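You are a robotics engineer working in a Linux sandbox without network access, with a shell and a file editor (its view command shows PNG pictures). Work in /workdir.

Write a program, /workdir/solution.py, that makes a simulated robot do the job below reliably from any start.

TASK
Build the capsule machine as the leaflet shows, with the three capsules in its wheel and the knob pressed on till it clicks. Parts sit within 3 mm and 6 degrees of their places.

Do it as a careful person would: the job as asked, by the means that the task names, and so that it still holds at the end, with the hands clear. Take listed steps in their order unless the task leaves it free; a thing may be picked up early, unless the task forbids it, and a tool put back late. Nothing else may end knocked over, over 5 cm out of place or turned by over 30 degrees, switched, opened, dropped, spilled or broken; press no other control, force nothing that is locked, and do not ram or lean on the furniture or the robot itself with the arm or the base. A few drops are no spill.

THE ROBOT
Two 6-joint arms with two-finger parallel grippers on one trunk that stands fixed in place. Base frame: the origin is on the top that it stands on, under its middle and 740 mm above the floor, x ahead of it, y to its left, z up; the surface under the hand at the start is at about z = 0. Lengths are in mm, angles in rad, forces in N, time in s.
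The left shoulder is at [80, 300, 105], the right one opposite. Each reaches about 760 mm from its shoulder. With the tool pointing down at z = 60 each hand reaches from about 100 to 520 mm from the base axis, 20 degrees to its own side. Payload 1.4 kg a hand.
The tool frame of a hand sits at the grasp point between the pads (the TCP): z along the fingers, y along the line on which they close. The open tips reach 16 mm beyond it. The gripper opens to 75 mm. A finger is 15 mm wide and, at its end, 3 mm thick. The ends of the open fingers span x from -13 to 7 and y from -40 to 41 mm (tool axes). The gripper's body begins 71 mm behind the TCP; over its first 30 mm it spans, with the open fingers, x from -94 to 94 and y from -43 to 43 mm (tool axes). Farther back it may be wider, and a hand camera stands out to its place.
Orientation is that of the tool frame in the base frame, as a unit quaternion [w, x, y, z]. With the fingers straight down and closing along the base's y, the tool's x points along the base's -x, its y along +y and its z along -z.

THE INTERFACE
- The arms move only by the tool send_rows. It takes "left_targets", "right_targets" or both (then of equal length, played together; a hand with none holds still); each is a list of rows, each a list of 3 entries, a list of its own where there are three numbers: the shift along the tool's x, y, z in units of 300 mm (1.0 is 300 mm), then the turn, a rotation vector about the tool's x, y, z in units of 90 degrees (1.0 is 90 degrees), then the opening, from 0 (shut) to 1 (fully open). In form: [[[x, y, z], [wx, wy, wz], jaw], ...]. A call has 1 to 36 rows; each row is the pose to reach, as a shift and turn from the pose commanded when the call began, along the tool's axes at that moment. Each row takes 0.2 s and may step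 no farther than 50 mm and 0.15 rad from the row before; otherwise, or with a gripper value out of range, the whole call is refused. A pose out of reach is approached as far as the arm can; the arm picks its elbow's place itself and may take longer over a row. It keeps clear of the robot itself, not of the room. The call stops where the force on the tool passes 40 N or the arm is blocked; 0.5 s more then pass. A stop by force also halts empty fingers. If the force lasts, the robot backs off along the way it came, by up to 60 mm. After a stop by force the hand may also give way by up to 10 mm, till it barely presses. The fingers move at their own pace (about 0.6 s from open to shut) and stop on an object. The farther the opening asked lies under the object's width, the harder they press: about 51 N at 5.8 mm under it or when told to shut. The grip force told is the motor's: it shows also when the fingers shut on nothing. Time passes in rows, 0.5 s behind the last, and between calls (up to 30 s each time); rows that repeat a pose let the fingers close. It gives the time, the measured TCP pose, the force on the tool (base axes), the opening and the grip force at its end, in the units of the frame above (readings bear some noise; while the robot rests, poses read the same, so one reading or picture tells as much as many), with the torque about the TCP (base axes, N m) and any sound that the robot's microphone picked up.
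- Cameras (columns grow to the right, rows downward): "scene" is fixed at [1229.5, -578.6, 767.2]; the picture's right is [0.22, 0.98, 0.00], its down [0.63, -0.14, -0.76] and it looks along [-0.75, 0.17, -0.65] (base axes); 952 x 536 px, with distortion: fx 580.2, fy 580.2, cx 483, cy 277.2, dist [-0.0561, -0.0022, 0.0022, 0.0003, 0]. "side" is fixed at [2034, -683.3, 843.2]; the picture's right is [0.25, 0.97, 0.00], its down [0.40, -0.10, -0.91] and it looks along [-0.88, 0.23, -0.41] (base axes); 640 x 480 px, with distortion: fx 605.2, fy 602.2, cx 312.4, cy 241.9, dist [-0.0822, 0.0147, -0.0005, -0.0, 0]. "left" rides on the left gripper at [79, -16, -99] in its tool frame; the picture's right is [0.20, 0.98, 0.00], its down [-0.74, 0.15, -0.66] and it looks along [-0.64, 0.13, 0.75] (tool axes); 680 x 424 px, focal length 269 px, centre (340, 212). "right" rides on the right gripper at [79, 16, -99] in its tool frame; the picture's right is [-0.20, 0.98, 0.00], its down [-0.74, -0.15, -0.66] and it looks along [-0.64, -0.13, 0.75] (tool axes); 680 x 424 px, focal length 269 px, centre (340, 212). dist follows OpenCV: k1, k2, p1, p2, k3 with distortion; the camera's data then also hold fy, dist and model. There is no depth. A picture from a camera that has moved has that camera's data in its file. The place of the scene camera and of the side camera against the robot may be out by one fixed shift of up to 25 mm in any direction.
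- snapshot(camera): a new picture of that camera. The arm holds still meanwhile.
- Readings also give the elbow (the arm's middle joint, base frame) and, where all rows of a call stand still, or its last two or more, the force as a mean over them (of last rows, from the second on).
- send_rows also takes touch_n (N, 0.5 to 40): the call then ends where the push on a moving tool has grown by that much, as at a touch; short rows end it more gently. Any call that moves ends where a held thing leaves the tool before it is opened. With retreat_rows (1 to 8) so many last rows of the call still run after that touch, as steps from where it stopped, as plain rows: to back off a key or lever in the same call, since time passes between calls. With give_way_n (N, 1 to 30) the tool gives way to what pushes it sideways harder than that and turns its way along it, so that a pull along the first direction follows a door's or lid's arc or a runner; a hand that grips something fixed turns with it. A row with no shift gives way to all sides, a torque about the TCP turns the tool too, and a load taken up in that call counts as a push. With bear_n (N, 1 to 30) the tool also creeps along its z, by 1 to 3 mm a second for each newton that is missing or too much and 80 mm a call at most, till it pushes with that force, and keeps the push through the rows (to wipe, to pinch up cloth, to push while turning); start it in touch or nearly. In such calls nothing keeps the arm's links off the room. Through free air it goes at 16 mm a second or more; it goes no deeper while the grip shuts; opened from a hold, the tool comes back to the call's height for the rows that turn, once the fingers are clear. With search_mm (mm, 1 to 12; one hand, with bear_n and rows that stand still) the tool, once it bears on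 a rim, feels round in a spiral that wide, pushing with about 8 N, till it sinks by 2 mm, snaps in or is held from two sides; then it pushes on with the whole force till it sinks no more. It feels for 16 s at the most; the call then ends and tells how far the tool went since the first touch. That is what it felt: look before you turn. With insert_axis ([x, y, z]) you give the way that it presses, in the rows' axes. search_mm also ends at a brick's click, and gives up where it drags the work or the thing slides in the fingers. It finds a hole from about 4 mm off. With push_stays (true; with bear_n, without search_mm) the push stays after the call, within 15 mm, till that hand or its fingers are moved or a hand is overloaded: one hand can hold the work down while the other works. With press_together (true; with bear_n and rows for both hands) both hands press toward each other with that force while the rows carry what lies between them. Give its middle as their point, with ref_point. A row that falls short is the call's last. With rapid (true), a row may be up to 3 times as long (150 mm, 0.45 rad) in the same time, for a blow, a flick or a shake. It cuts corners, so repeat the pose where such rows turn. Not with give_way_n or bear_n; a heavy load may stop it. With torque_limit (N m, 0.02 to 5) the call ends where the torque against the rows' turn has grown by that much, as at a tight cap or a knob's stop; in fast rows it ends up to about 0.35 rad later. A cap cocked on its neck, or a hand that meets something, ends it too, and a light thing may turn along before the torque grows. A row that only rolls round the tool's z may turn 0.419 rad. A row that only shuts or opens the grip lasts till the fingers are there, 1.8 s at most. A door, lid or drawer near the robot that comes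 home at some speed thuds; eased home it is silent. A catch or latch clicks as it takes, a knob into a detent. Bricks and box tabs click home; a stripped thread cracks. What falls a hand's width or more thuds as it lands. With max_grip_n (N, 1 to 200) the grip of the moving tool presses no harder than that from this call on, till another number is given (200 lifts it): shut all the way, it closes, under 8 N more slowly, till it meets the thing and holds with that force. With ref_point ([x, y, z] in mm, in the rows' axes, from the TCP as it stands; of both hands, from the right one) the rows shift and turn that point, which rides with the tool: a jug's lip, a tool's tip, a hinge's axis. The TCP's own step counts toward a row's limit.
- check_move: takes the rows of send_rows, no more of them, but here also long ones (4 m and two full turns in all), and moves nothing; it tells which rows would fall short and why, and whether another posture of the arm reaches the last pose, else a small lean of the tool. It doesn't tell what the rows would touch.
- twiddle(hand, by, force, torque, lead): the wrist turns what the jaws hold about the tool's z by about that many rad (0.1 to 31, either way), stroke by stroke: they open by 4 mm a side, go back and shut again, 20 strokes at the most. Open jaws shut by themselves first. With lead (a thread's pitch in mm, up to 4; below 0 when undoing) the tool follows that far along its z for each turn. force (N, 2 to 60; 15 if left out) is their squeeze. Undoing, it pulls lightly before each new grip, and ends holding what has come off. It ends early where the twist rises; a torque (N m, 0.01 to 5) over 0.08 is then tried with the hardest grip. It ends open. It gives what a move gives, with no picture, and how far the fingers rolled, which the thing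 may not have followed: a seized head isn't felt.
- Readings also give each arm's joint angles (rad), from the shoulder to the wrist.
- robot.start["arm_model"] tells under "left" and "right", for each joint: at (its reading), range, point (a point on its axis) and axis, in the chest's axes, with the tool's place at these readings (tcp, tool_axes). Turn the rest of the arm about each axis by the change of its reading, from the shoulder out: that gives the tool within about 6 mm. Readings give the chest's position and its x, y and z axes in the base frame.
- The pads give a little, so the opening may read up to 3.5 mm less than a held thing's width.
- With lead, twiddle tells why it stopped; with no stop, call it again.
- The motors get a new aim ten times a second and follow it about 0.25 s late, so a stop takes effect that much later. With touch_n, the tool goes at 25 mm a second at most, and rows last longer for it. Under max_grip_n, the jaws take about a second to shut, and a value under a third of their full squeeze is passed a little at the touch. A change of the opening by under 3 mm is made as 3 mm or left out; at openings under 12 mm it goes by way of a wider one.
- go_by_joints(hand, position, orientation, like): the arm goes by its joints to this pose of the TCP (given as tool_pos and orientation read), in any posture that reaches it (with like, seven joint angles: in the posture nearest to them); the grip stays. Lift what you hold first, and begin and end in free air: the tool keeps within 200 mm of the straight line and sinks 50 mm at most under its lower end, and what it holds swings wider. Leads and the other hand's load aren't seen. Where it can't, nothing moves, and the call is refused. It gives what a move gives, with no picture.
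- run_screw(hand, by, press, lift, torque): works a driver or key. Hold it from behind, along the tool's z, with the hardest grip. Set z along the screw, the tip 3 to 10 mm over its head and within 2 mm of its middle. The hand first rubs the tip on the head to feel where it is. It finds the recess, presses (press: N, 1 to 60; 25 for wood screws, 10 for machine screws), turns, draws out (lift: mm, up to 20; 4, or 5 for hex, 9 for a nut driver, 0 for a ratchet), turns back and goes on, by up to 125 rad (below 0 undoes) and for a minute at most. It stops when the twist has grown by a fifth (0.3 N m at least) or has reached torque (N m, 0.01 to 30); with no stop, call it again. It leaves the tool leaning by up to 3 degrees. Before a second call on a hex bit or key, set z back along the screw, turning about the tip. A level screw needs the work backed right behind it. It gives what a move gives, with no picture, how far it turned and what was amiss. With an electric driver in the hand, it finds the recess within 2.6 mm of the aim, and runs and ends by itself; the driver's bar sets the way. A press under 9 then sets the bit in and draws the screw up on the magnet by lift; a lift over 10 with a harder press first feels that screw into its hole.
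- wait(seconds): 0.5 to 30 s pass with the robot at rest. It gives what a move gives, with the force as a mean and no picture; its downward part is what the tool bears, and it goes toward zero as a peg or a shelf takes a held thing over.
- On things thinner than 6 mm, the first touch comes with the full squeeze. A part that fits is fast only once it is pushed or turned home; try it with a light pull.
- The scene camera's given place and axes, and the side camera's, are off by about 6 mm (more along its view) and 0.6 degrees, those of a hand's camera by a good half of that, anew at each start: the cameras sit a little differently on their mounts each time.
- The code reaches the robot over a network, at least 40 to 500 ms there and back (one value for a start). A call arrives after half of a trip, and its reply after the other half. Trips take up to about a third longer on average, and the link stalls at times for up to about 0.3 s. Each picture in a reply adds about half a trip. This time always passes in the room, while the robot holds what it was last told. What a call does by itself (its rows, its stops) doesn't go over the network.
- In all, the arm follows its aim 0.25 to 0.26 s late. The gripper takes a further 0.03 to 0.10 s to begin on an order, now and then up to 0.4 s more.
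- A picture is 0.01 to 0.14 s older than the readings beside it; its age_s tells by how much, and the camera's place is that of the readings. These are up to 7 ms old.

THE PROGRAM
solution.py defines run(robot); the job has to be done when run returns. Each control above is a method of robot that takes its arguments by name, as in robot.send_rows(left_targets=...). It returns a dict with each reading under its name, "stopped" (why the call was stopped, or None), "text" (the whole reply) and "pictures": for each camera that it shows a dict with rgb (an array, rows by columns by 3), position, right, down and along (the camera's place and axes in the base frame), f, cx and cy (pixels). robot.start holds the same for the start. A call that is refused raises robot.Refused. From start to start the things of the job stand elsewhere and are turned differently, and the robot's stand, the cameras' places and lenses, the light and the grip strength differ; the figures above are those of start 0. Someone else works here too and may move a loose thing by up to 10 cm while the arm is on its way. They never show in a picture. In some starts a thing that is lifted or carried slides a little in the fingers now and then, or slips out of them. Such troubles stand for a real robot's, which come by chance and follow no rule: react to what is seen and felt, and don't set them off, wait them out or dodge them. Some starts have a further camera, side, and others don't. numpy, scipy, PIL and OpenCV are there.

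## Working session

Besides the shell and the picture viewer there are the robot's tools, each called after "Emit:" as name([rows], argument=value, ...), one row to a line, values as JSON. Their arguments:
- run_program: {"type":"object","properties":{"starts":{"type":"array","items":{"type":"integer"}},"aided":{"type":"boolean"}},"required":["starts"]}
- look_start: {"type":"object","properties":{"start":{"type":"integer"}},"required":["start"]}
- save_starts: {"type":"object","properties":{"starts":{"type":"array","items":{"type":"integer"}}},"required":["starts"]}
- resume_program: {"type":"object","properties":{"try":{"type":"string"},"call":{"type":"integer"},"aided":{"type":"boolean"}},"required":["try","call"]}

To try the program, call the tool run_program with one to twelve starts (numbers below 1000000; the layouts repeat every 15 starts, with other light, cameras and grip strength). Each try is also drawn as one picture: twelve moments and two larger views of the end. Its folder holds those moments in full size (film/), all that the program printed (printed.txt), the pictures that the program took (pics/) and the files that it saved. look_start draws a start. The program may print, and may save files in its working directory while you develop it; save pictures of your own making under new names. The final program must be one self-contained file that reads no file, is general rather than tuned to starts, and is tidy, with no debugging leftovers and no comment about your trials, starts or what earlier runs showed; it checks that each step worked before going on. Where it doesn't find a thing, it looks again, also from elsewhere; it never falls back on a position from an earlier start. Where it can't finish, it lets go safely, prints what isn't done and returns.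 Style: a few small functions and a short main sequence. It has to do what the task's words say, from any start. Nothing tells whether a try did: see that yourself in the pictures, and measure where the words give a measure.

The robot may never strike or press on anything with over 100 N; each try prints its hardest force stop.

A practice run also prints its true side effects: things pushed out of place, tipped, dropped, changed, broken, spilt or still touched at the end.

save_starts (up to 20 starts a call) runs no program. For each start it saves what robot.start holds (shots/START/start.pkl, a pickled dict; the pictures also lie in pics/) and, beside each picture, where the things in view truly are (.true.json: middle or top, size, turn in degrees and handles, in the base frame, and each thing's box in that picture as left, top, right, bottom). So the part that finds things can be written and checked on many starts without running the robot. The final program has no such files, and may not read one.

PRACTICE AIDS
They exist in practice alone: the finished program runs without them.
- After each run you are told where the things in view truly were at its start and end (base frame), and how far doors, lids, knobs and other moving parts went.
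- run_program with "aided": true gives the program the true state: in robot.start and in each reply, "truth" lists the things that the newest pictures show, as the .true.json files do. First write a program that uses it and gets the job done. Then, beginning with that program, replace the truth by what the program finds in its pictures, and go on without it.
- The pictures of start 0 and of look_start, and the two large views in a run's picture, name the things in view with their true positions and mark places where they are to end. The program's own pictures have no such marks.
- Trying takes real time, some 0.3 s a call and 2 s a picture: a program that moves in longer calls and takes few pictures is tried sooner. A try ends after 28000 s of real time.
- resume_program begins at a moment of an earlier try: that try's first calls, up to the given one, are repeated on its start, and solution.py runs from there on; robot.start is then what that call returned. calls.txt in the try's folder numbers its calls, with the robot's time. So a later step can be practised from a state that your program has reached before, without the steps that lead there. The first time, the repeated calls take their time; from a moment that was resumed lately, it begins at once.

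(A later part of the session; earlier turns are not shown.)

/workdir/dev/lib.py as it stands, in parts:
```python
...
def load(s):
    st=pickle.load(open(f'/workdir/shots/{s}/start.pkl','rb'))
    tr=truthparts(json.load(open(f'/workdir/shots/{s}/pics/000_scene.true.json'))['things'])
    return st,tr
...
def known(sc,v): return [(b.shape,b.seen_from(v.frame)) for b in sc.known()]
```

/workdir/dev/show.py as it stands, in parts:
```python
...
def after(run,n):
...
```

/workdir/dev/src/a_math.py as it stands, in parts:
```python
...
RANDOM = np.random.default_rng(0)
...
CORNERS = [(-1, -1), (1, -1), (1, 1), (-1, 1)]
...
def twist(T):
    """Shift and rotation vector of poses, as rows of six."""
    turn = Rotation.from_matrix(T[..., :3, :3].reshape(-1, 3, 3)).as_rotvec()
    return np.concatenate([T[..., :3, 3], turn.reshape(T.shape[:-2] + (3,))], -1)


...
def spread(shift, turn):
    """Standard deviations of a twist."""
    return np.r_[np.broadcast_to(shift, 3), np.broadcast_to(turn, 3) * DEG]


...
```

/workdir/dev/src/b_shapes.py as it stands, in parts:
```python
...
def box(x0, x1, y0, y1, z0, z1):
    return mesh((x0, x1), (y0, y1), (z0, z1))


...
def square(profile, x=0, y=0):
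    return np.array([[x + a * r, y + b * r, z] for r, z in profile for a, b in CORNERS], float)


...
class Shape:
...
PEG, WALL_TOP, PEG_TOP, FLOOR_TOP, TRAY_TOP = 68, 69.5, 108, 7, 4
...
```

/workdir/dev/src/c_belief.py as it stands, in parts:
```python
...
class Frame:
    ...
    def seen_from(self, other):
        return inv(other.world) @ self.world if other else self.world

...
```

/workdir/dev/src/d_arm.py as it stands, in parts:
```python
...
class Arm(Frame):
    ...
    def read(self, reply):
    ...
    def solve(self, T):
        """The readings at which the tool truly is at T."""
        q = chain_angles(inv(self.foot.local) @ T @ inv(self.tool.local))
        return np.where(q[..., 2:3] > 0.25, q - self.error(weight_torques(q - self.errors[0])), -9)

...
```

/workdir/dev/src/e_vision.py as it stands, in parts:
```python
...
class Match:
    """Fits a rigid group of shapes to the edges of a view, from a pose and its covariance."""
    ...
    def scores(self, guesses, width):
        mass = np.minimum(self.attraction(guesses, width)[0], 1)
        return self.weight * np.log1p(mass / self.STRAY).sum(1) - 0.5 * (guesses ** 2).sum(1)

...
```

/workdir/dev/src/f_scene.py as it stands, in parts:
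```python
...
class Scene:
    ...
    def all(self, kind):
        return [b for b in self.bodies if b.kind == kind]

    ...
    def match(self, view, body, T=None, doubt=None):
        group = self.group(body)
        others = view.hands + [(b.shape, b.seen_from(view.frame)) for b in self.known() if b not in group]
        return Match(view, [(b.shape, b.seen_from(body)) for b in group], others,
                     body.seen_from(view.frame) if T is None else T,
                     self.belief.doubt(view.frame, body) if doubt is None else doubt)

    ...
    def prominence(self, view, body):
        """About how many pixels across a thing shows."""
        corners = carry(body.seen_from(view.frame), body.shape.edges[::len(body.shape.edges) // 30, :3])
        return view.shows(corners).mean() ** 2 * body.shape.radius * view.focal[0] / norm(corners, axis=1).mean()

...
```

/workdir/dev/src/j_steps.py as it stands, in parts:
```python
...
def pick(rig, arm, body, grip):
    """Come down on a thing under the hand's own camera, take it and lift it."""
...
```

```bash
cd /workdir && cat dev/src/i_motion.py dev/src/j_steps.py dev/src/k_run.py; cat dev/harness.py; cat dev/hooks_keep.py; cat dev/lib.py dev/ed.py dev/show.py
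```

```text
# ---------------------------------------------------------------- moving and looking

PARK = dict(right=np.array([-0.8, -0.3, 1.0, 1.2, 0, 0]), left=np.array([0.2, -0.3, 1.3, 1.2, 0, 0]))


def between(A, B):
    """Poses along the straight line from A to B."""
    step = twist(inv(A) @ B)
    count = 2 + int(norm(step[:3]) / 3 + norm(step[3:]) / 0.03)
    return A @ untwist(np.outer(np.linspace(0, 1, count), step))


def reachable(path, margin):
    """The first stretch of a path, as far as the joints keep within their ranges."""
    return path[np.cumprod(slack(path) > margin) > 0]


def paced(commands, step):
    """Rows along a path of joint angles, at most `step` mm apart and slower at both ends."""
    moves = norm(np.diff(chain(commands)[:, 6, :3, 3], axis=0), axis=1)
    effort = np.r_[0, np.cumsum(np.maximum(moves / step, np.abs(np.diff(commands, axis=0)).sum(1) / 0.13) + 1e-9)]
    count = int(effort[-1]) + 1
    speeds = np.r_[0.5, np.ones(count), 0.6, 0.3, 0.1] if count > 5 else np.ones(count)
    marks = np.cumsum(speeds) / speeds.sum() * effort[-1]
    return np.stack([np.interp(marks, effort, column) for column in commands.T], 1)


class Rig:
    """Drives the soft arms to where they truly should be, and takes the pictures."""

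    def __init__(self, robot):
        self.robot, self.scene = robot, Scene(robot.start)

    def call(self, tool, **arguments):
        reply = getattr(self.robot, tool)(**arguments)
        for arm in self.scene.arms.values():
            arm.read(reply)
        return reply

    def anchor(self, arm):
        """Command the pose that the arm is in, so that rows have a known origin."""
        q, s = arm.q + arm.sag, arm.side
        T = arm.home @ chain(q)[6]
        self.call('go_by_joints', hand=arm.hand, position=T[:3, 3].tolist(),
                  orientation=np.roll(Rotation.from_matrix(T[:3, :3]).as_quat(), 1).tolist(),
                  like=[float(a) for a in (s * q[0], q[1], 0, q[2], q[3], s * q[4] + np.pi / 2, s * q[5])])
        arm.command = q

    def play(self, arm, commands, step=30, **options):
        """Run through commanded joint angles; tell what was said on the way."""
        if arm.command is None:
            self.anchor(arm)
        commands, text = paced(np.vstack([arm.command, commands]), step), ''
        for part in np.array_split(commands, 1 + len(commands) // 25):
            moves = twist(inv(chain(arm.command)[6]) @ chain(part)[:, 6]) / np.repeat([300, np.pi / 2], 3)
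            rows = [[move[:3].tolist(), move[3:].tolist(), arm.jaw / 75] for move in moves]
            arm.command = None
            reply = self.call('send_rows', **{arm.hand + '_targets': rows}, **options)
            if reply['stopped']:
                raise Trouble(f'the {arm.hand} arm was stopped: {reply["stopped"]}')
            arm.command, text = part[-1], text + reply['text']
        return text

    def follow(self, arm, path, step=30, learn=True, push=0):
        """Bring the joints along a path, making up for their sag and friction and for a downward push."""
        if slack(path).min() < -0.02:
            raise Trouble(f'out of reach for the {arm.hand} arm')
        at, commands = arm.q, []
        for q in path:
            moves = np.abs(q - at) > 0.05 * DEG
            arm.way, at = np.where(moves, np.sign(q - at), arm.way), np.where(moves, q, at)
            commands.append(q + arm.sag + arm.way * arm.friction(q))
        links = chain(path)
        point = (links[:, 6] @ (arm.held.local if arm.held else np.eye(4)))[:, :3, 3]
        commands += joint_torques(links, point, -np.multiply.outer(push, Z)) / STIFFNESS
        text = self.play(arm, np.clip(commands, LOW - 0.03, HIGH), step)
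        if learn:
            miss = np.clip(path[-1] - arm.q, -2 * DEG, 2 * DEG)
            arm.sag, arm.band = arm.sag + 0.6 * miss, np.maximum(arm.band + 0.1 * miss * arm.way, 0)
        return text

    def travel(self, arm, q, insist=True):
        """Go to a posture by a clear way; the other arm makes room if it must."""
        arm.claims = []
        if np.abs(q - arm.q).max() > 0.02:
            try:
                path = route(self.scene, arm, q)
            except Trouble:
                if not insist:
                    raise
                self.park(self.scene.other(arm))
                path = route(self.scene, arm, q)
            self.follow(arm, path, 36)

    def approach(self, arm, T, height):
        """Go to a pose above T, as high as asked or as can be, and keep the space down to T free."""
        scene, other = self.scene, self.scene.other(arm)
        column = reachable(arm.solve(between(T, up(height) @ T)), 0.03)
        if len(column) < 2:
            raise Trouble(f'out of reach for the {arm.hand} arm')
        ends = column[[0, -1]]
        other.claims = []
        if (clearance(scene, arm, ends, load=arm.held) < np.minimum(
                clearance(scene, arm, ends, skip=[other], load=arm.held), 12)).any():
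            self.park(other)
        self.travel(arm, ends[1])
        arm.claims = list(ends)

    def glide(self, arm, T, step=12, learn=True):
        self.follow(arm, arm.solve(between(arm.tool.world, T)), step, learn)

    def settle(self, arm, T, tolerance=0.6):
        for _ in range(4):
            off = twist(inv(arm.tool.world) @ T)
            if norm(off * [1, 1, 1, 50, 50, 50]) < tolerance:
                break
            self.glide(arm, T)

    def rise(self, arm, height):
        """Go straight up, as far as the arm can."""
        path = reachable(arm.solve(between(arm.tool.world, up(height) @ arm.tool.world)), min(0.03, slack(arm.q) - 0.005))
        if len(path) > 1:
            self.follow(arm, path, 10, learn=False)

    def jaws(self, arm, opening, **options):
        arm.jaw = opening
        if arm.command is None:
            self.anchor(arm)
        self.play(arm, arm.command[None], **options)

    def look(self, camera, skip=()):
        """A new view, pinned down by the things in it."""
        scene = self.scene
        view = scene.new_view(camera, self.robot.snapshot(camera=camera)['pictures'][camera])
        if camera in scene.arms and not scene.arms[camera].held:
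            scene.fit_fingers(view, scene.arms[camera])
        scene.settle_view(view, skip)
        return view

    def sees(self, camera, body):
        return self.scene.fit(self.look(camera, [body]), body)

    def aim(self, arm, target, distance, rise, heading=None):
        """Bring an arm's camera to bear on a point; give its name, or the fixed camera's if it cannot be done."""
        try:
            path = route(self.scene, arm, viewpoint(self.scene, arm, target, distance, rise * DEG, heading))
        except Trouble:
            return 'scene'
        arm.claims = []
        self.follow(arm, path, 36)
        return arm.hand

    def park(self, arm):
        self.travel(arm, PARK[arm.hand], insist=False)


# ---------------------------------------------------------------- finding

LOOKOUTS = [('right', 330, 130), ('right', 0, 150), ('right', -300, 30), ('left', -300, 200), ('left', -330, 40),
            ('left', -90, 220)]


def search(scene, views):
    """Look for everything that is missing; tell whether all is known."""
    for kind in COUNTS:
        for body in scene.all(kind):
            if not body.found and not scene.find(body, views):
                break
    return all(body.known for body in scene.bodies)


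def look_round(rig, at_least):
    """Look at the table from one place after another till every thing is found."""
    scene = rig.scene
    views = [rig.look('scene')]
    for k, (hand, x, y) in enumerate(LOOKOUTS * 3):
        if k >= at_least and search(scene, views[-7:]):
            return
        arm, again = scene.arms[hand], k >= len(LOOKOUTS)
        target = carry(TABLE, np.array([x, y, 30]) + again * RANDOM.uniform(-70, 70, 3) * [1, 1, 0])[0]
        rig.park(scene.other(arm))
        views.append(rig.look(rig.aim(arm, target, 380, 70, RANDOM.uniform(0, 7) if again else None)))
    if not search(scene, views[-7:]):
        raise Trouble('not found: ' + ', '.join(b.kind for b in scene.bodies if not b.found))


def survey(rig):
    scene = rig.scene
    view = scene.new_view('scene', rig.robot.start['pictures']['scene'])
    for kind in ('housing', 'deck', 'wheel', 'lid', 'leaflet'):
        scene.find(scene.all(kind)[0], [view])
    look_round(rig, len(LOOKOUTS))


# ---------------------------------------------------------------- taking and placing

def grasp(rig, arm, body, grip):
    """Shut the fingers on a thing; the pads centre it and square it."""
    pinch = PINCHES[body.kind]
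    rig.jaws(arm, 0, max_grip_n=pinch.force)
    if not -5 < arm.opening - pinch.width < 2.5:
        rig.jaws(arm, pinch.opening)
        raise Trouble(f'no grip on the {body.kind}')
    body.attach(arm.tool)
    body.loosen(body.free * spread(1, 1.5))
    arm.held, body.seat = body, None
    across, pad = grip[:3, 1], carry(grip, pinch.pad * Z)[0]
    rows = np.array([np.r_[across, np.cross(pad, across)] / 0.5, np.r_[0, 0, 0, np.cross(Z, across)] / DEG,
                     np.r_[0, 0, 0, Z] / DEG * (len(pinch.yaws) <= 4)])
    rig.scene.belief.observe(arm.tool, body, inv(grip), rows.T @ rows, np.zeros(6))


def pick(rig, arm, body, grip):
    """Come down on a thing under the hand's own camera, take it and lift it."""
    planned, height = body.world, stand_off(body.shape, body.world, grip)
    rig.jaws(arm, PINCHES[body.kind].opening)
    rig.approach(arm, planned @ grip, height)
    for level in (height - 14, min(height / 3, 14), 0):
        if not rig.sees(arm.hand, body):
            body.found = False
            raise Trouble(f'the {body.kind} is not where it was')
        if norm(twist(inv(planned) @ body.world) / spread(14, 12)) > 1:
            raise Trouble(f'the {body.kind} has moved')
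        rig.settle(arm, up(level) @ body.world @ grip, 1.5 if level else 0.9)
    rig.sees(arm.hand, body)
    rig.settle(arm, body.world @ grip, 1.2)
    grasp(rig, arm, body, grip)
    rig.rise(arm, 45)
    body.loosen(body.free * spread(0.7, 1))
    rig.sees(arm.hand, body)


class Placing:
    """A held thing on its way down to a seat, watched by two cameras."""

    def __init__(self, rig, arm, seat, goal):
        self.rig, self.arm, self.body, self.seat, self.goal = rig, arm, arm.held, seat, goal
        self.drop = goal[2, 3] - seat.place[2, 3]
        self.mouth, self.cameras = seat.entry - self.drop, [arm.hand]

    def tool(self, height, aside=(0, 0)):
        """The pose of the tool that holds the thing this far above its goal."""
        return self.seat.frame.world @ self.goal @ pose((*aside, height)) @ inv(self.body.local)

    def offset(self):
        return twist(inv(self.goal) @ self.body.seen_from(self.seat.frame))

    def miss(self):
        """How far the thing's foot is from lying straight above its goal."""
        off, width = self.offset(), self.body.shape.bounds.half[0]
        return norm(off * [1, 1, 0, 20, 20, width * self.body.free[5]])

    def watch(self):
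        self.body.loosen(self.body.free * spread(0.3, 0.4))
        if not any([self.rig.sees(camera, self.body) for camera in self.cameras]):
            raise Trouble(f'the {self.body.kind} does not show in the hand')

    def hover(self):
        rig, scene = self.rig, self.rig.scene
        rig.approach(self.arm, self.tool(0), self.mouth + 16)
        if self.seat.frame is not scene.table:
            target = carry(self.seat.frame.world @ self.seat.place, 0.7 * self.seat.entry * Z)[0]
            steep = self.body.kind in ('ramp', 'capsule')
            self.cameras.append(rig.aim(scene.other(self.arm), target, 210, 50 if steep else 25))
        self.body.loosen(self.body.free * spread(1, 1.5))

    def align(self, aside=(0, 0)):
        for _ in range(4):
            self.watch()
            good = self.miss() < 1.2 and self.offset()[2] < self.mouth + 7
            self.rig.settle(self.arm, self.tool(self.mouth + 4, aside))
            if good:
                break

    def sink(self, aside=(0, 0)):
        """Go down in steps; give the height that is left where it goes no farther."""
        height = self.offset()[2]
        while True:
            aim = max(height - (8 if height > self.mouth - 8 else 14), -3)
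            self.rig.glide(self.arm, self.tool(aim, aside), 5, learn=False)
            before, height = height, self.offset()[2]
            if aim <= -3 or before - height < 2:
                return height

    def insert(self):
        for aside in [(0, 0), (0, 0), (1.2, 0), (-1.2, 0), (0, 1.2), (0, -1.2)]:
            self.align(aside)
            self.sink(aside)
            self.watch()
            if self.offset()[2] < 1.8:
                return
            self.rig.rise(self.arm, self.mouth + 6 - self.offset()[2])
        raise Trouble(f'the {self.body.kind} does not go in')

    def release(self):
        rig, arm, body, seat = self.rig, self.arm, self.body, self.seat
        rig.glide(arm, self.tool(self.offset()[2]), 5, learn=False)
        rig.jaws(arm, PINCHES[body.kind].width + 11)
        arm.held, resting = None, up(-self.drop) @ self.goal
        if seat.frame is rig.scene.table:
            body.rest(body.world, 2, 2)
        else:
            body.put(seat.frame, resting, body.free * spread(2 + self.drop / 8, 2.5))
        rig.rise(arm, body.shape.height + 25 - (arm.tool.seen_from(body))[2, 3])
        if not any([rig.sees(camera, body) for camera in self.cameras]):
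            body.found = False
            raise Trouble(f'the {body.kind} is not where it was put')
        if seat.frame is rig.scene.housing:
            if not seated(body, seat):
                raise Trouble(f'the {body.kind} does not sit in its place')
            body.seat = seat


def seated(body, seat):
    off = twist(inv(seat.place @ symmetries(body.kind)) @ body.local)
    lateral = 12 if body.kind == 'capsule' else 2.6
    return ((norm(off[:, :2], axis=1) < lateral) & (np.abs(off[:, 2]) < 2.5)
            & (norm((off * body.free)[:, 3:], axis=1) < 5 * DEG)).any()


def place(rig, arm, seat, goal):
    placing = Placing(rig, arm, seat, goal)
    placing.hover()
    placing.insert()
    placing.release()


# ---------------------------------------------------------------- the job

def take_stock(rig):
    """Check in the fixed camera that the loose things are where they were; find what is missing."""
    scene = rig.scene
    view = rig.look('scene')
    for body in scene.known():
        if body.parent is None and body.kind in PINCHES and body.kind != 'post':
            scene.follow_up(view, body)
    if not all(body.known for body in scene.bodies):
        look_round(rig, 0)


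def recover(rig):
    """Lift both hands clear after a mishap, and note what they have lost."""
    for arm in rig.scene.arms.values():
        if arm.held and arm.opening < PINCHES[arm.held.kind].width - 5:
            arm.held.found, arm.held = False, None
        rig.rise(arm, 40)


def advance(rig, seats):
    """One move toward filling the seats."""
    scene = rig.scene
    take_stock(rig)
    plan = plan_move(scene, [b for b in scene.all(seats[0].kind) if not b.seat], seats)
    if not plan.arm.held:
        pick(rig, plan.arm, plan.body, plan.grip)
    place(rig, plan.arm, plan.seat, plan.goal)


def build(rig, steps):
    mishaps = 0
    for seats in steps:
        while empty := [s for s in seats if not any(b.seat is s for b in rig.scene.bodies)]:
            try:
                advance(rig, empty)
            except Trouble:
                mishaps += 1
                if mishaps > 2:
                    raise
                recover(rig)


def run(robot):
    rig = Rig(robot)
    survey(rig)
    build(rig, leaflet_steps(rig.scene.housing))


# ======== dev harness
import pickle,time,os,sys,io,traceback,resource
np.set_printoptions(precision=2,suppress=True,linewidth=200)
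_IDS={id(s):k for k,s in list(SHAPES.items())+list(enumerate(FINGERS))}
class _P(pickle.Pickler):
    def persistent_id(self,o):
        if isinstance(o,Shape): return ('shape',_IDS[id(o)])
        if isinstance(o,View): return ('view',0)
        if isinstance(o,type) and o.__name__ in ('Scene','Belief','Frame','Body','Arm','Seat','Plan','Pinch'): return ('cls',o.__name__)
class _U(pickle.Unpickler):
    def persistent_load(self,p):
        return (SHAPES[p[1]] if isinstance(p[1],str) else FINGERS[p[1]]) if p[0]=='shape' else globals()[p[1]] if p[0]=='cls' else None
def _dump(name,sc,**k):
    with open(name,'wb') as f: _P(f).dump(dict(scene=sc,frames=[v.frame for v in sc.views],rng=RANDOM.bit_generator.state,**k))
def _load(name):
    d=_U(open(name,'rb')).load();sc=d['scene'];sc.spare+=d['frames'];sc.views=[];RANDOM.bit_generator.state=d['rng'];return d
_S=dict(n=0,clock=0,calls=0,t0=time.process_time())
def log(*a): print('[%3d c%3d t%4.0f cpu%3.0f]'%(_S['n'],_S['calls'],_S['clock'],time.process_time()-_S['t0']),*a,file=open('log.txt','a'))
def _name(sc,b): return b.kind+(str(sc.all(b.kind).index(b)) if COUNTS.get(b.kind,1)>1 else '')
def _v(t): return ' '.join('%.1f'%x for x in np.r_[t[:3],t[3:]/DEG])
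def _wrap(owner,name):
    def deco(f):
        old=owner[name] if isinstance(owner,dict) else getattr(owner,name)
        def new(*a,**k): return f(old,*a,**k)
        if isinstance(owner,dict): owner[name]=new
        else: setattr(owner,name,new)
    return deco
def _install():
    @_wrap(Rig,'call')
    def _(old,rig,tool,**k):
        r=old(rig,tool,**k);_S['clock']=r['clock'];_S['calls']+=1;_S['reply']=r
        extra=[l for l in r['text'].split('\n') if not l.startswith(('left_','right_','chest ','clock','right joints allow','left joints allow'))]
        if extra: log('   said',extra)
        return r
    @_wrap(Scene,'new_view')
    def _(old,sc,cam,pic):
        _S['n']+=1;_S['calls']+=_S['n']>1
        ok,png=cv2.imencode('.png',pic['rgb'])
        _dump('v%03d.pkl'%_S['n'],sc,camera=cam,picture={**pic,'rgb':png})
        log('view',cam);v=old(sc,cam,pic);v.n=_S['n'];return v
    @_wrap(Scene,'fit')
    def _(old,sc,view,body,*a,**k):
        before=body.seen_from(view.frame);r=old(sc,view,body,*a,**k);m=_S['m']
        log('   fit v%d'%view.n,_name(sc,body),r,'q%.2f n%d s%.1f |'%(m.quality,m.count,getattr(m,'surprise',0)),_v(twist(inv(before)@body.seen_from(view.frame))));return r
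    @_wrap(Match,'__init__')
    def _(old,m,*a,**k): old(m,*a,**k);_S['m']=m
    @_wrap(Scene,'fit_fingers')
    def _(old,sc,view,arm):
        b=arm.fingers[0].seen_from(arm.eye);old(sc,view,arm);m=_S['m'];log('   fingers q%.2f n%d |'%(m.quality,m.count),_v(twist(inv(b)@arm.fingers[0].seen_from(arm.eye))))
    @_wrap(Scene,'find')
    def _(old,sc,body,views):
        r=old(sc,body,views);log('find',_name(sc,body),r,_v(twist(body.world)) if r else '');return r
    @_wrap(Rig,'follow')
    def _(old,rig,arm,path,*a,**k):
        t=old(rig,arm,path,*a,**k);A,B=arm.links(path[-1])[6],arm.tool.world
        log('   move',arm.hand[0],'%.0f'%norm(arm.links(path[0])[6][:3,3]-A[:3,3]),'to',A[:3,3].round(),'miss',(B-A)[:3,3].round(1),((arm.q-path[-1])/DEG).round(1),'F',np.round(_S['reply'][arm.hand+'_ft_force']),'open',arm.opening);return t
    @_wrap(Trouble,'__init__')
    def _(old,t,*a): old(t,*a);log('TROUBLE',*a)
    @_wrap(globals(),'plan_move')
    def _(old,sc,bodies,seats):
        p=old(sc,bodies,seats);log('PLAN',_name(sc,p.body),p.arm.hand,'merit %.0f'%p.merit,'tilt %.0f'%(np.arccos(-p.grip[2,2])/DEG),'grip',p.grip[:3,3].round(),'to',getattr(p.seat.frame,'kind','table'),_v(twist(p.goal)));return p
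    @_wrap(globals(),'advance')
    def _(old,rig,seats):
        _dump('c%03d.pkl'%_S['calls'],rig.scene,S={k:_S[k] for k in('n','calls','clock')});log('ADVANCE',seats[0].kind);return old(rig,seats)
    @_wrap(globals(),'grasp')
    def _(old,rig,arm,body,grip):
        a=twist(inv(grip)@arm.tool.seen_from(body));old(rig,arm,body,grip);log('GRASP off',_v(a),'->',_v(twist(inv(grip)@inv(body.local))),'open',arm.opening,_S['reply'][arm.hand+'_finger_force'])
    for nm in ('watch','sink','release'):
        @_wrap(Placing,nm)
        def _(old,p,*a,nm=nm):
            try: return old(p,*a)
            finally: log(' '+nm.upper(),p.body.kind,_v(p.offset()),'| mouth %.0f'%p.mouth)
    'Fake' in globals() or exec(open('/workdir/dev/hooks.py').read(),globals())
_run=run
def run(robot):
    _install()
    try: globals().get('dev_run',_run)(robot)
    except Exception: log(traceback.format_exc())
    log('END rss',resource.getrusage(resource.RUSAGE_SELF).ru_maxrss//1024)
def _resume(robot,name):
    d=_load('/workdir/runs/%s.pkl'%name);_S.update(d.get('S',{}));rig=Rig.__new__(Rig);rig.robot,rig.scene=robot,d['scene'];_S['reply']=robot.start
    for b in rig.scene.bodies:
        if b.kind in SHAPES: b.shape=SHAPES[b.kind]
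    steps=leaflet_steps(rig.scene.housing)
    for b in rig.scene.bodies:
        if b.seat: b.seat=min([s for st in steps for s in st if s.kind==b.kind],key=lambda s:norm(s.place[:2,3]-b.seat.place[:2,3]))
    return rig,steps
@_wrap(Placing,'hover')
def _(old,p):
    rig,arm=p.rig,p.arm;sc=rig.scene
    if p.body.kind in('ramp','wheel') and p.seat.frame is sc.housing and not _S.get(p.body.kind):
        _S[p.body.kind]=1
        rig.approach(arm,p.tool(0),170)
        for rise in (-35,-50):
            cam=rig.aim(sc.other(arm),p.body.world[:3,3],130,rise);log('UNDER',cam);rig.sees(cam,p.body)
    old(p)
@_wrap(globals(),'build')
def _(old,rig,steps):
    sc=rig.scene;L=sc.all('leaflet')[0];arm=sc.arms['right'];rig.park(sc.arms['left'])
    for x in (-100,60):
        cam=rig.aim(arm,carry(L.world,np.array([x,100,175]))[0],130,35,np.arctan2(-L.world[1,1],-L.world[0,1])+np.pi);log('LEAFLET',cam);rig.look(cam)
    old(rig,steps[:4])
import glob,os,pickle,json,sys,time
os.environ.setdefault('OPENBLAS_NUM_THREADS','1')
for _f in sorted(glob.glob('/workdir/dev/src/*.py')): exec(compile(open(_f).read(),_f,'exec'))
sys.path.insert(0,'/workdir/dev')
from mont import mont
np.set_printoptions(precision=2,suppress=True,linewidth=170)
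NAME={'machine housing':'housing','capsule ramp':'ramp','catch cup':'cup','deck plate':'deck','dosing wheel':'wheel','prize capsule':'capsule','grooved post':'post','window pane':'pane'}
def truthparts(tr):
    P=[]
    for t in tr:
        n=NAME.get(t['name'],t['name']);T=about(Z,t['yaw']*DEG,[*t['centre'][:2],t['foot_top_z'][0]])
        if n=='housing': T=T@pose((0,30,0))
        P.append([n,T])
    return P
def overlay(rgb,view,scene,sc=2,only=None):
    im=cv2.resize((255*(rgb[...,::-1]/255.)**.8).astype(np.uint8),None,fx=sc,fy=sc,interpolation=cv2.INTER_CUBIC)
    for i,b in enumerate(scene):
        if only is not None and i not in only: continue
        try: p,_,_=view.outline([b],scene[:i]+scene[i+1:],1500)
        except ValueError: continue
        for x,y in (view.project(p)+.5)*sc-.5: cv2.circle(im,(int(round(x)),int(round(y))),1 if sc>=2 else 0,(255,0,255) if b[0].colour not in('purple','red') else (0,255,0),-1)
    return im
def load(s):
    st=pickle.load(open(f'/workdir/shots/{s}/start.pkl','rb'))
    tr=truthparts(json.load(open(f'/workdir/shots/{s}/pics/000_scene.true.json'))['things'])
    return st,tr
def errs(sc,tr):
    B=[b for b in sc.known() if b.kind in('housing','deck','wheel')]
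    A=np.array([b.world[:2,3] for b in B]);Tt=np.array([[T for n,T in tr if n==b.kind][0][:2,3] for b in B])
    a,b=A-A.mean(0),Tt-Tt.mean(0);ang=np.arctan2((a[:,0]*b[:,1]-a[:,1]*b[:,0]).sum(),(a*b).sum())
    G=pose([*Tt.mean(0),0])@about(Z,ang)@pose([*-A.mean(0),0]);o={}
    for b in sc.known():
        c=[twist(inv(T)@G@b.world) for n,T in tr if n==b.kind]
        if c:
            e=min(c,key=lambda e:norm(e[:2]));p=PERIOD.get(b.kind,360)
            o[b]=(norm(e[:2]),(e[5]/DEG+p/2)%p-p/2 if p else 0)
    return o,G
def truescene(s):
    st,tr=load(s);sc=Scene(st);v=sc.new_view('scene',st['pictures']['scene'])
    used=[]
    for n,T in tr:
        b=[b for b in sc.all(n) if not b.known][0];b.rest(T,.3,.3)
    for k in('deck','wheel','housing','ramp','cup')*2: sc.fit(v,sc.all(k)[0])
    return st,tr,sc,v
def fullscene(s):
    st,tr=load(s);sc=Scene(st);v=sc.new_view('scene',st['pictures']['scene'])
    for n,T in tr:
        if n!='pane': b=[b for b in sc.all(n) if not b.known][0];b.rest(T,.3,.3)
    P=[T for n,T in tr if n=='pane'];R=P[0].copy();R[:3,3]=np.mean([T[:3,3] for T in P],0)*[1,1,0];sc.rack.rest(R,.3,.3)
    for k in('deck','wheel','housing','ramp','cup')*2: sc.fit(v,sc.all(k)[0])
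    for k in('lid','leaflet','knob'): sc.find(sc.all(k)[0],[v])
    return st,tr,sc,v
LAYOUTS=[0,1,2,33,4,5,6,7,8,9,10,11,12,13,14]
exec(open('/workdir/dev/harness.py').read())
def loadview(run,n,fingers=True):
    d=_load(glob.glob('/workdir/runs/%s/v%03d.pkl'%(run,n))[0]);p=d['picture'];p['rgb']=cv2.imdecode(p['rgb'],-1)
    return d['scene'],d['camera'],p

def runtruth(run):
    return load(run.split('start')[1])[1]
def replay(run,upto=None):
    """Scene after the survey, with its views rebuilt."""
    sc=_load('/workdir/runs/%s/survey.pkl'%run)['scene']
    frames=sc.spare[-len(glob.glob('/workdir/runs/%s/v*.pkl'%run)):];sc.spare=sc.spare[:-len(frames)];rgbs=[]
    for n,fr in enumerate(frames,1):
        s0,cam,p=loadview(run,n);v=s0.new_view(cam,p)
        if cam!='scene': s0.fit_fingers(v,s0.arms[cam])
        v.frame=fr;v.n=n;v.rgb=p['rgb'];sc.views.append(v)
    return sc
def known(sc,v): return [(b.shape,b.seen_from(v.frame)) for b in sc.known()]
def sub(f,a,b,n=1):
    import glob
    f=glob.glob('/workdir/dev/src/%s_*.py'%f)[0] if len(f)==1 else f
    s=open(f).read();assert a in s,(f,a);open(f,'w').write(s.replace(a,b,n))
"""show.py run cols scale n[:x0,y0,w,h][o] ...  ('o' = overlay of the state before the next view)"""
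exec(open('/workdir/dev/lib.py').read())
os.chdir('/workdir/tmp')
def after(run,n):
    sc,cam,p=loadview(run,n);v=sc.new_view(cam,p)
    try:
        d=_load('/workdir/runs/%s/v%03d.pkl'%(run,n+1));s2=d['scene'];v.frame=d['frames'][-1]
        held={a.hand:a.held for a in s2.arms.values()}
        if np.allclose([a.q for a in sc.arms.values()],[a.q for a in s2.arms.values()],atol=1e-3): return s2,v,p['rgb']
    except Exception: pass
    sc,cam,p=loadview(run,n);v=sc.new_view(cam,p)
    if cam!='scene' and not sc.arms[cam].held: sc.fit_fingers(v,sc.arms[cam])
    H=[a.held for a in sc.arms.values() if a.held];sc.settle_view(v,H)
    for b in H: sc.fit(v,b)
    return sc,v,p['rgb']
if __name__=='__main__':
    run,cols,scale=sys.argv[1],int(sys.argv[2]),float(sys.argv[3]);ims=[];lab=[]
    for a in sys.argv[4:]:
        if a.startswith('0') and '_' in a: run=a;continue
        o=a.endswith('o');a=a.rstrip('o');n=int(a.split(':')[0])
        if o: sc,v,rgb=after(run,n);K=known(sc,v);im=overlay(rgb,v,K+v.hands,scale,range(len(K))) if 1 else 0
        else: rgb=loadview(run,n)[2]['rgb'];im=cv2.resize((255*(rgb[...,::-1]/255.)**.8).astype(np.uint8),None,fx=scale,fy=scale,interpolation=cv2.INTER_CUBIC if scale>1 else cv2.INTER_AREA)
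        if ':' in a: x,y,w,h=[int(int(k)*scale) for k in a.split(':')[1].split(',')];im=im[y:y+h,x:x+w]
        ims.append(im);lab.append(n)
    mont(ims,cols,'/workdir/tmp/a.png',1,lab)
```

```bash
cd /workdir && ls dev dev/*.py | tr '\n' ' ' | cut -c1-900; echo; grep -v "move\|fit\|fingers" runs/010_start6/log.txt | cut -c1-110 | awk '!/view/ {print}' | head -70; du -sh runs; df -h /workdir | tail -1
```

```text
dev/an1.py dev/an2.py dev/an3.py dev/an4.py dev/an5.py dev/ba0.py dev/ba1.py dev/ba2.py dev/blind.py dev/blind_hooks.py dev/crops.py dev/e1.py dev/e2.py dev/e3.py dev/e4.py dev/ed.py dev/fake.py dev/geo.py dev/harness.py dev/hooks.py dev/hooks_keep.py dev/kin0.py dev/lib.py dev/meas.py dev/models.py dev/mont.py dev/rect.py dev/show.py dev/showlog.py dev/t1.py dev/t10.py dev/t11.py dev/t12.py dev/t13.py dev/t14.py dev/t2.py dev/t3.py dev/t4.py dev/t5.py dev/t6.py dev/t7.py dev/t8.py dev/t9.py dev/view0.py  dev: an1.py an2.py an3.py an4.py an5.py ba0.py ba1.py ba2.py blind.py blind_hooks.py build.sh crops.py e1.py e2.py e3.py e4.py ed.py fake.py geo.py harness.py hooks.py hooks_keep.py kin0.py lib.py meas.py models.py mont.py rect.py show.py showlog.py src t1.py t10.py t11.py t12.py t13.py t14.py t2.py t3.py t4.py t5.py t6.py t7.py t8.py t9.py view0.py 

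[  1 c  0 t   0 cpu  1] find housing True 384.5 -238.5 0.0 0.0 0.0 138.8
[  1 c  0 t   0 cpu  1] find deck True 500.0 -425.0 0.0 0.0 0.0 132.7
[  1 c  0 t   0 cpu  1] find wheel True 647.5 -646.9 0.0 0.0 0.0 -1.4
[  1 c  0 t   0 cpu  1] find lid True 653.2 -308.4 0.0 0.0 0.0 40.8
[  1 c  0 t   0 cpu  2] find leaflet True 382.8 -572.7 0.0 0.0 0.0 139.4
[  8 c 21 t  54 cpu  5] find ramp True 337.0 -41.0 0.0 0.0 0.0 151.1
[  8 c 21 t  54 cpu  6] find knob True 573.3 -169.5 0.0 0.0 0.0 21.1
[  8 c 21 t  54 cpu  7] find cup True 203.9 81.9 0.0 -0.0 -0.0 -137.4
[  8 c 21 t  54 cpu  8] find capsule0 True 467.0 -570.1 0.0 0.0 0.0 23.1
[  8 c 21 t  54 cpu  8] find capsule1 True 553.1 -588.0 0.0 0.0 0.0 18.6
[  8 c 21 t  54 cpu  9] find capsule2 True 731.4 -432.2 0.0 0.0 0.0 29.2
[  8 c 21 t  54 cpu 11] find rack True 204.8 -151.1 0.0 0.0 0.0 140.2
[  8 c 21 t  54 cpu 12] find post0 True 131.3 44.4 0.0 0.0 0.0 29.7
[  8 c 21 t  54 cpu 13] find post1 True 88.3 12.7 0.0 0.0 0.0 43.9
[  8 c 21 t  54 cpu 14] find post2 True 36.0 -149.8 0.0 0.0 0.0 -38.0
[  8 c 21 t  54 cpu 15] find post3 False 
[  9 c 26 t  83 cpu 17] find post3 False 
[ 10 c 28 t  89 cpu 18] find post3 False 
[ 11 c 31 t  98 cpu 19] find post3 True 260.3 -21.2 0.0 0.0 0.0 -37.2
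[ 11 c 33 t 110 cpu 19] LEAFLET right
[ 12 c 35 t 114 cpu 20] LEAFLET right
[ 13 c 36 t 114 cpu 20] ADVANCE cup
[ 14 c 37 t 114 cpu 20] PLAN cup right merit 41 tilt 8 grip [ 0.  1. 29.] to housing 0.0 -107.0 4.0 0.0 0.0 0.
[ 18 c 55 t 142 cpu 21] GRASP off 0.4 -0.9 -0.3 0.1 -0.0 0.2 -> 1.1 0.0 0.3 0.0 -0.1 0.0 open 53.4 24.3
[ 21 c 62 t 159 cpu 22]  WATCH cup -0.6 -1.0 26.6 -0.7 1.1 -0.2 | mouth 7
[ 23 c 68 t 163 cpu 22]  WATCH cup -0.9 0.2 10.4 0.3 -0.3 -0.1 | mouth 7
[ 23 c 74 t 171 cpu 23]  SINK cup 1.4 -0.2 -0.5 0.1 -0.2 0.1 | mouth 7
[ 25 c 76 t 171 cpu 23]  WATCH cup -0.3 0.0 0.8 -0.3 -0.1 -0.2 | mouth 7
[ 27 c 81 t 175 cpu 23]  RELEASE cup -0.5 0.0 0.3 0.7 0.0 0.0 | mouth 7
[ 27 c 81 t 175 cpu 23] ADVANCE ramp
[ 28 c 82 t 175 cpu 25] PLAN ramp right merit 31 tilt 0 grip [ 0.  0. 26.] to table 223.6 68.4 0.0 0.0 0.0 150
[ 32 c 99 t 201 cpu 26] GRASP off -0.3 0.6 0.5 0.0 0.2 -0.1 -> -0.1 0.1 0.5 -0.1 -0.0 -0.1 open 43.2 51.1
[ 34 c103 t 208 cpu 26]  WATCH ramp -2.4 1.0 24.8 0.1 -0.1 0.3 | mouth 10
[ 35 c108 t 212 cpu 26]  WATCH ramp -1.7 1.8 13.5 0.3 0.1 -0.1 | mouth 10
[ 36 c113 t 216 cpu 26]  WATCH ramp 0.6 0.1 14.8 0.0 0.0 0.1 | mouth 10
[ 36 c117 t 222 cpu 26]  SINK ramp 0.6 0.4 0.6 -0.1 0.0 0.1 | mouth 10
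[ 37 c118 t 222 cpu 27]  WATCH ramp 0.6 0.4 0.7 -0.2 0.0 0.1 | mouth 10
[ 38 c122 t 227 cpu 27]  RELEASE ramp -0.5 -0.9 0.0 0.0 0.0 -0.6 | mouth 10
[ 38 c122 t 227 cpu 27] ADVANCE ramp
[ 39 c123 t 227 cpu 27] PLAN ramp right merit 39 tilt 24 grip [ 0.  2. 25.] to housing 0.0 -45.0 7.0 0.0 0.0 0
[ 43 c139 t 245 cpu 28] GRASP off -0.3 0.5 -0.2 -0.0 0.0 -0.1 -> 0.1 -0.1 -0.2 0.1 0.1 -0.0 open 43.2 51.2
[ 44 c146 t 267 cpu 28] UNDER left
[ 45 c149 t 274 cpu 29] UNDER left
[ 48 c158 t 300 cpu 31]  WATCH ramp -3.4 -0.4 26.1 -0.4 -0.0 -0.5 | mouth 9
[ 50 c164 t 305 cpu 31]  WATCH ramp -0.1 0.1 13.2 0.0 0.1 0.2 | mouth 9
[ 50 c167 t 310 cpu 31]  SINK ramp 0.2 -0.0 0.9 -0.1 0.1 -0.0 | mouth 9
[ 52 c169 t 310 cpu 32]  WATCH ramp 0.2 -0.2 1.5 -0.3 -0.1 0.0 | mouth 9
[ 54 c174 t 316 cpu 32]  RELEASE ramp 0.2 -0.0 2.0 -1.1 -0.1 0.1 | mouth 9
[ 54 c174 t 316 cpu 32] ADVANCE deck
[ 55 c175 t 316 cpu 33] PLAN deck right merit 53 tilt 16 grip [ 1.  1. 25.] to housing 0.0 0.0 69.5 0.0 0.0 0.
[ 59 c196 t 342 cpu 34] GRASP off -2.0 -0.5 -3.6 0.0 -0.2 0.0 -> -2.2 -0.1 -1.8 0.1 -0.5 0.0 open 22.8 51.0
[ 62 c202 t 355 cpu 35]  WATCH deck 1.3 -0.1 50.8 0.4 -0.5 0.2 | mouth 38
[ 64 c208 t 360 cpu 36]  WATCH deck 3.3 1.0 40.7 0.3 -0.5 0.2 | mouth 38
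[ 66 c214 t 364 cpu 36]  WATCH deck 0.4 -0.5 43.3 -0.2 -0.1 0.1 | mouth 38
[ 66 c223 t 376 cpu 37]  SINK deck 0.9 -0.3 2.7 -0.2 0.1 0.1 | mouth 38
[ 68 c225 t 376 cpu 37]  WATCH deck 0.2 0.4 3.0 -0.2 0.1 0.1 | mouth 38
[ 70 c228 t 379 cpu 38]  WATCH deck 1.0 0.6 42.6 -0.2 0.1 0.2 | mouth 38
[ 72 c234 t 383 cpu 38]  WATCH deck 0.4 -0.3 42.7 -0.0 0.0 -0.0 | mouth 38
[ 72 c239 t 392 cpu 38]  SINK deck 0.1 0.3 2.8 0.2 -0.1 -0.0 | mouth 38
[ 74 c241 t 392 cpu 39]  WATCH deck -0.6 0.5 2.5 0.1 0.1 0.2 | mouth 38
[ 76 c244 t 396 cpu 40]  WATCH deck 0.1 0.3 43.1 -0.0 -0.2 0.1 | mouth 38
[ 76 c253 t 407 cpu 40]  SINK deck 1.2 -0.7 2.6 -0.1 0.2 0.1 | mouth 38
[ 78 c255 t 407 cpu 40]  WATCH deck 0.1 -0.2 2.3 -0.1 0.1 -0.1 | mouth 38
[ 80 c258 t 411 cpu 41]  WATCH deck 2.0 0.7 44.5 0.1 0.1 0.1 | mouth 38
[ 82 c264 t 416 cpu 41]  WATCH deck -0.6 -0.6 43.3 -0.1 -0.0 0.4 | mouth 38
[ 82 c273 t 427 cpu 42]  SINK deck -0.9 1.0 2.4 0.1 -0.0 -0.0 | mouth 38
[ 84 c275 t 427 cpu 42]  WATCH deck -0.3 0.9 2.6 -0.0 -0.0 0.3 | mouth 38
[ 86 c278 t 431 cpu 43]  WATCH deck -0.2 1.3 43.0 0.0 -0.1 0.1 | mouth 38
[ 88 c284 t 435 cpu 43]  WATCH deck 0.8 1.3 42.6 0.0 -0.1 -0.1 | mouth 38
[ 90 c289 t 438 cpu 44]  WATCH deck 0.1 0.8 42.8 -0.1 0.0 0.0 | mouth 38
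761M	runs
/dev/vda        252G  3.2G   78G   4% /
```

```bash
cd /workdir && python dev/show.py 010_start6 2 1.0 48o 52o 53o 67o && python -c "
from PIL import Image;print(Image.open('/workdir/tmp/a.png').size)"; cat dev/t7.py | head -50
```

```text
(1360, 848)
exec(open('/workdir/dev/lib.py').read())
os.chdir('/workdir/tmp')
ims=[]
for run,kind,col in (('009_start1','post','ivory'),('009_start1','rack','glass'),('009_start4','post','ivory'),('009_start5','rack','glass')):
    sc=replay(run)
    for b in sc.all(kind): b.found=False
    b=sc.all(kind)[0];C=list(sc.candidates(b,sc.views));print(run,kind,[(inv(TABLE)@T)[:2,3].round() for T in C],(inv(TABLE)@sc.all('leaflet')[0].world)[:2,3].round())
    L=[]
    for v in sc.views[1:]:
        e=sc.evidence(v,b,col);im=v.rgb[...,::-1].astype(float)*.8
        im[...,1]+=np.maximum(e,0)*120;im[...,2]+=(np.abs(e)<.01)*40
        im=np.clip(im,0,255).astype(np.uint8);n=0
        for T in C:
            p=carry(inv(v.frame.world)@T,np.array([[0,0,0],[0,0,84.]]))
            if v.shows(p).any(): a,c=v.project(p).astype(int);cv2.line(im,tuple(a),tuple(c),(255,0,255),2);n+=max(0,sample(e,v.project(p))[1])+.01
        L.append((-n,v.n,cv2.resize(im,(476,297))))
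    ims+=[x[2] for x in sorted(L)[:3]]
mont(ims,3,'/workdir/tmp/a.png')
```

View /workdir/tmp/a.png

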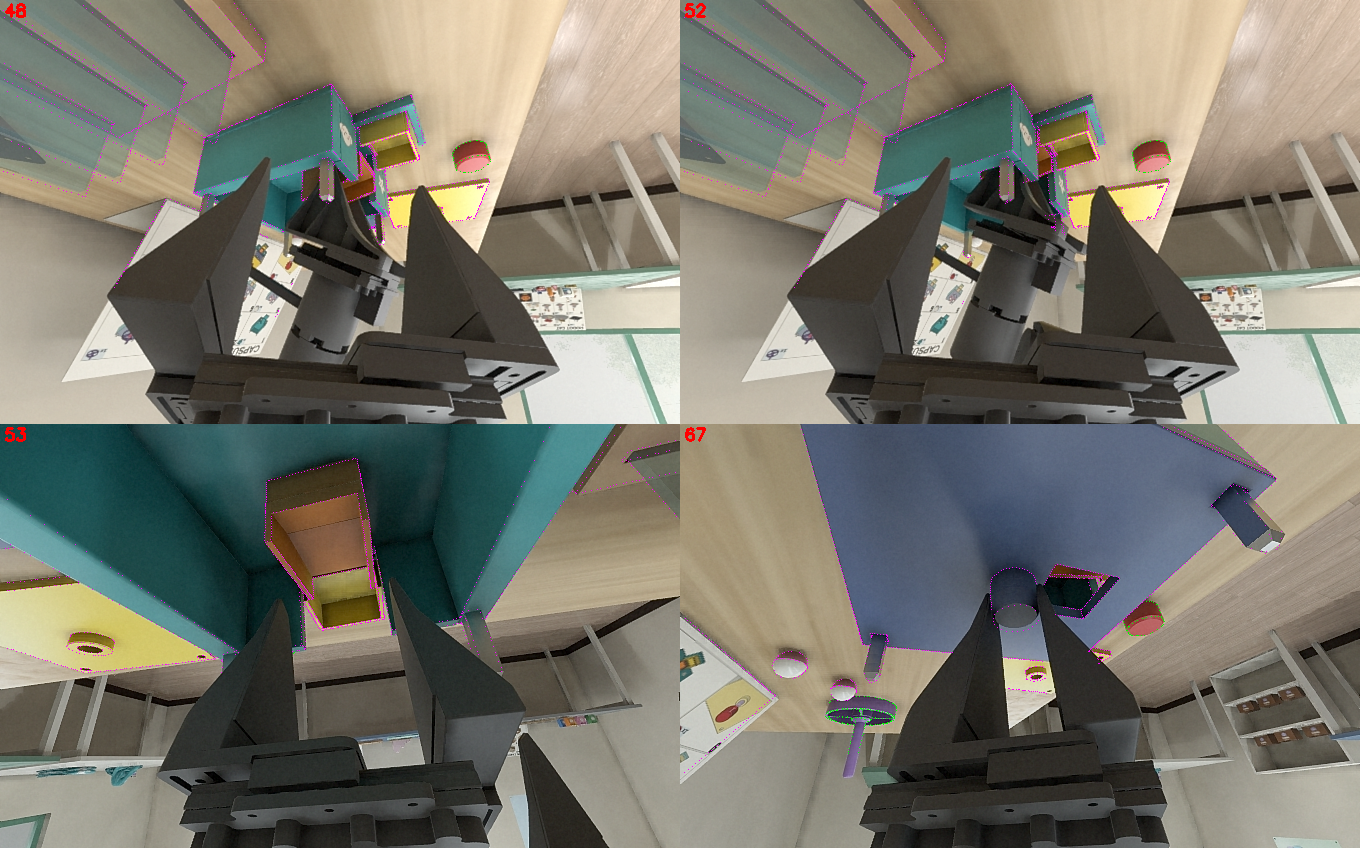

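```bash
cd /workdir && cat > dev/refit.py <<'EOF'
exec(open('/workdir/dev/show.py').read().split("if __name__")[0])
def collect(runs,kind,pick=lambda sc,b,v:True,least=40,most=24):
    out=[]
    for run,ns in runs:
        for n in ns:
            try: sc,v,rgb=after(run,n)
            except Exception as e: continue
            for b in sc.all(kind):
                if b.known and sc.prominence(v,b)>least and pick(sc,b,v):
                    m=sc.match(v,b)
                    if m.quality>0.5 and m.count>60:
                        others=v.hands+[(o.shape,o.seen_from(v.frame)) for o in sc.known() if o is not b]
                        out.append([v,others,m.pose,run,n])
    print(len(out),'views');return [out[i] for i in np.unique(np.linspace(0,len(out)-1,most).astype(int))]
def score(shape,V,sig=spread(1.5,0.5),upd=False):
    t=0
    for e in V:
        v,others,T=e[:3];RANDOM.bit_generator.state=np.random.default_rng(1).bit_generator.state
        m=Match(v,[(shape,np.eye(4))],others,T,np.diag(sig**2))
        if m.count>=12:
            t+=m.scores(m.guess[None]*0+np.linalg.solve(m.root,twist(inv(m.start)@m.pose))[None],0.7)[0]/m.weight/m.count
            if upd: e[2]=m.pose
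    return t/len(V)
def tune(build,P,V,steps=(-1.2,-.6,0,.6,1.2),rounds=2,only=None):
    for r in range(rounds):
        for k in only or P:
            s=[score(build({**P,k:P[k]+d}),V) for d in steps];c=np.polyfit(steps,s,2);i=int(np.argmax(s))
            d=np.clip(-c[1]/2/c[0],steps[0],steps[-1]) if c[0]<0 else steps[i]
            P[k]=round(P[k]+d,2);print(k,P[k],np.round((np.array(s)-max(s))*1000),flush=True)
        print('score',score(build(P),V,upd=True))
    return P
EOF
cat > tmp/h1.py <<'EOF'
exec(open('/workdir/dev/refit.py').read())
def build(p):
    W=p['W']
    walls = [box(s * 79, s * p['xi'], -79, 79, 0, W) for s in (-1, 1)]
    walls += [box(s * 79, s * p['door'], -79, -p['yf'], 0, W) for s in (-1, 1)]
    walls += [box(-79, 79, p['yb'], 79, 0, W), box(-79, 79, -79, 79, 0, p['F'])]
    pegs = [square([(p['pw'], W), (p['pw'], p['pz']), (1.5, 108)], a * p['PEG'], b * p['PEG']) for a, b in CORNERS]
    tray = ('teal', box(-34, 34, -139, -79, 0, p['rim']), box(-p['tx'], p['tx'], -p['ty0'], -p['ty1'], 6, p['rim']+.01))
    return Shape(*[('teal', w) for w in walls], tray, *[(None, q) for q in pegs])
P=dict(W=71,xi=63.5,door=26.4,yf=71.3,yb=71.1,F=10,pw=4,pz=102.4,PEG=68,rim=11,tx=28,ty0=133,ty1=81.3)
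V=collect([('010_start6',list(range(2,62,2))+list(range(19,62,4))),('010_start9',range(2,40,2)),('010_start0',range(10,60,3))],'housing',least=60,most=22)
print(tune(build,P,V))
EOF
time python tmp/h1.py 2>&1 | tail -18; python - <<'EOF'
import json
for t in json.load(open('/workdir/shots/6/pics/000_scene.true.json'))['things']: print(t['name'],t.get('size'),t.get('foot_top_z'))
EOF
```

```text
ty0 133.63 [-12. -11.  -6.   0.  -7.]
ty1 81.72 [-17. -14.  -3.   0.  -8.]
score 1.3835439323893175
W 69.74 [-18. -10.  -4.   0. -28.]
xi 63.62 [-25.  -1.  -3.   0. -38.]
door 26.13 [-27.  -4.  -2.   0. -41.]
yf 71.47 [-26. -16.  -4.   0. -21.]
yb 70.94 [-1. -5.  0. -2. -5.]
F 8.52 [  0.  -7.  -5. -11.  -6.]
pw 3.85 [-67. -50.   0. -42. -93.]
pz 102.72 [  0.  -5.  -7.  -2. -19.]
PEG 68.22 [-34. -18.  -4.   0. -21.]
rim 9.37 [ -1.   0.  -2. -30. -29.]
tx 27.4 [ -8. -11.  -8.   0.  -6.]
ty0 133.92 [-15.  -1.   0.  -5.  -3.]
ty1 82.04 [-9. -5.  0. -2. -4.]
score 1.3969299053677509
{'W': np.float64(69.74), 'xi': np.float64(63.62), 'door': np.float64(26.13), 'yf': np.float64(71.47), 'yb': np.float64(70.94), 'F': np.float64(8.52), 'pw': np.float64(3.85), 'pz': np.float64(102.72), 'PEG': np.float64(68.22), 'rim': np.float64(9.37), 'tx': 27.4, 'ty0': np.float64(133.92), 'ty1': np.float64(82.04)}
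machine housing [158.0, 218.0, 108.0] [0.0, 108.0]
capsule ramp [44.0, 68.0, 40.0] [0.0, 40.0]
catch cup [54.0, 48.0, 28.0] [0.0, 28.0]
deck plate [158.0, 158.0, 28.0] [0.0, 28.0]
dosing wheel [111.0, 111.0, 118.0] [0.0, 118.0]
prize capsule [32.0, 32.0, 30.0] [0.0, 31.0]
prize capsule [32.0, 32.0, 30.0] [0.0, 31.0]
prize capsule [32.0, 32.0, 30.0] [0.0, 31.0]
grooved post [22.0, 22.0, 94.0] [0.0, 94.0]
window pane [122.0, 4.0, 83.0] [10.0, 93.0]
grooved post [22.0, 22.0, 94.0] [0.0, 94.0]
window pane [122.0, 4.0, 83.0] [10.0, 93.0]
grooved post [22.0, 22.0, 94.0] [0.0, 94.0]
window pane [122.0, 4.0, 83.0] [10.0, 93.0]
grooved post [22.0, 22.0, 94.0] [0.0, 94.0]
window pane [122.0, 4.0, 83.0] [10.0, 93.0]
real	1m42.606s
user	1m40.938s
sys	0m0.736s
```

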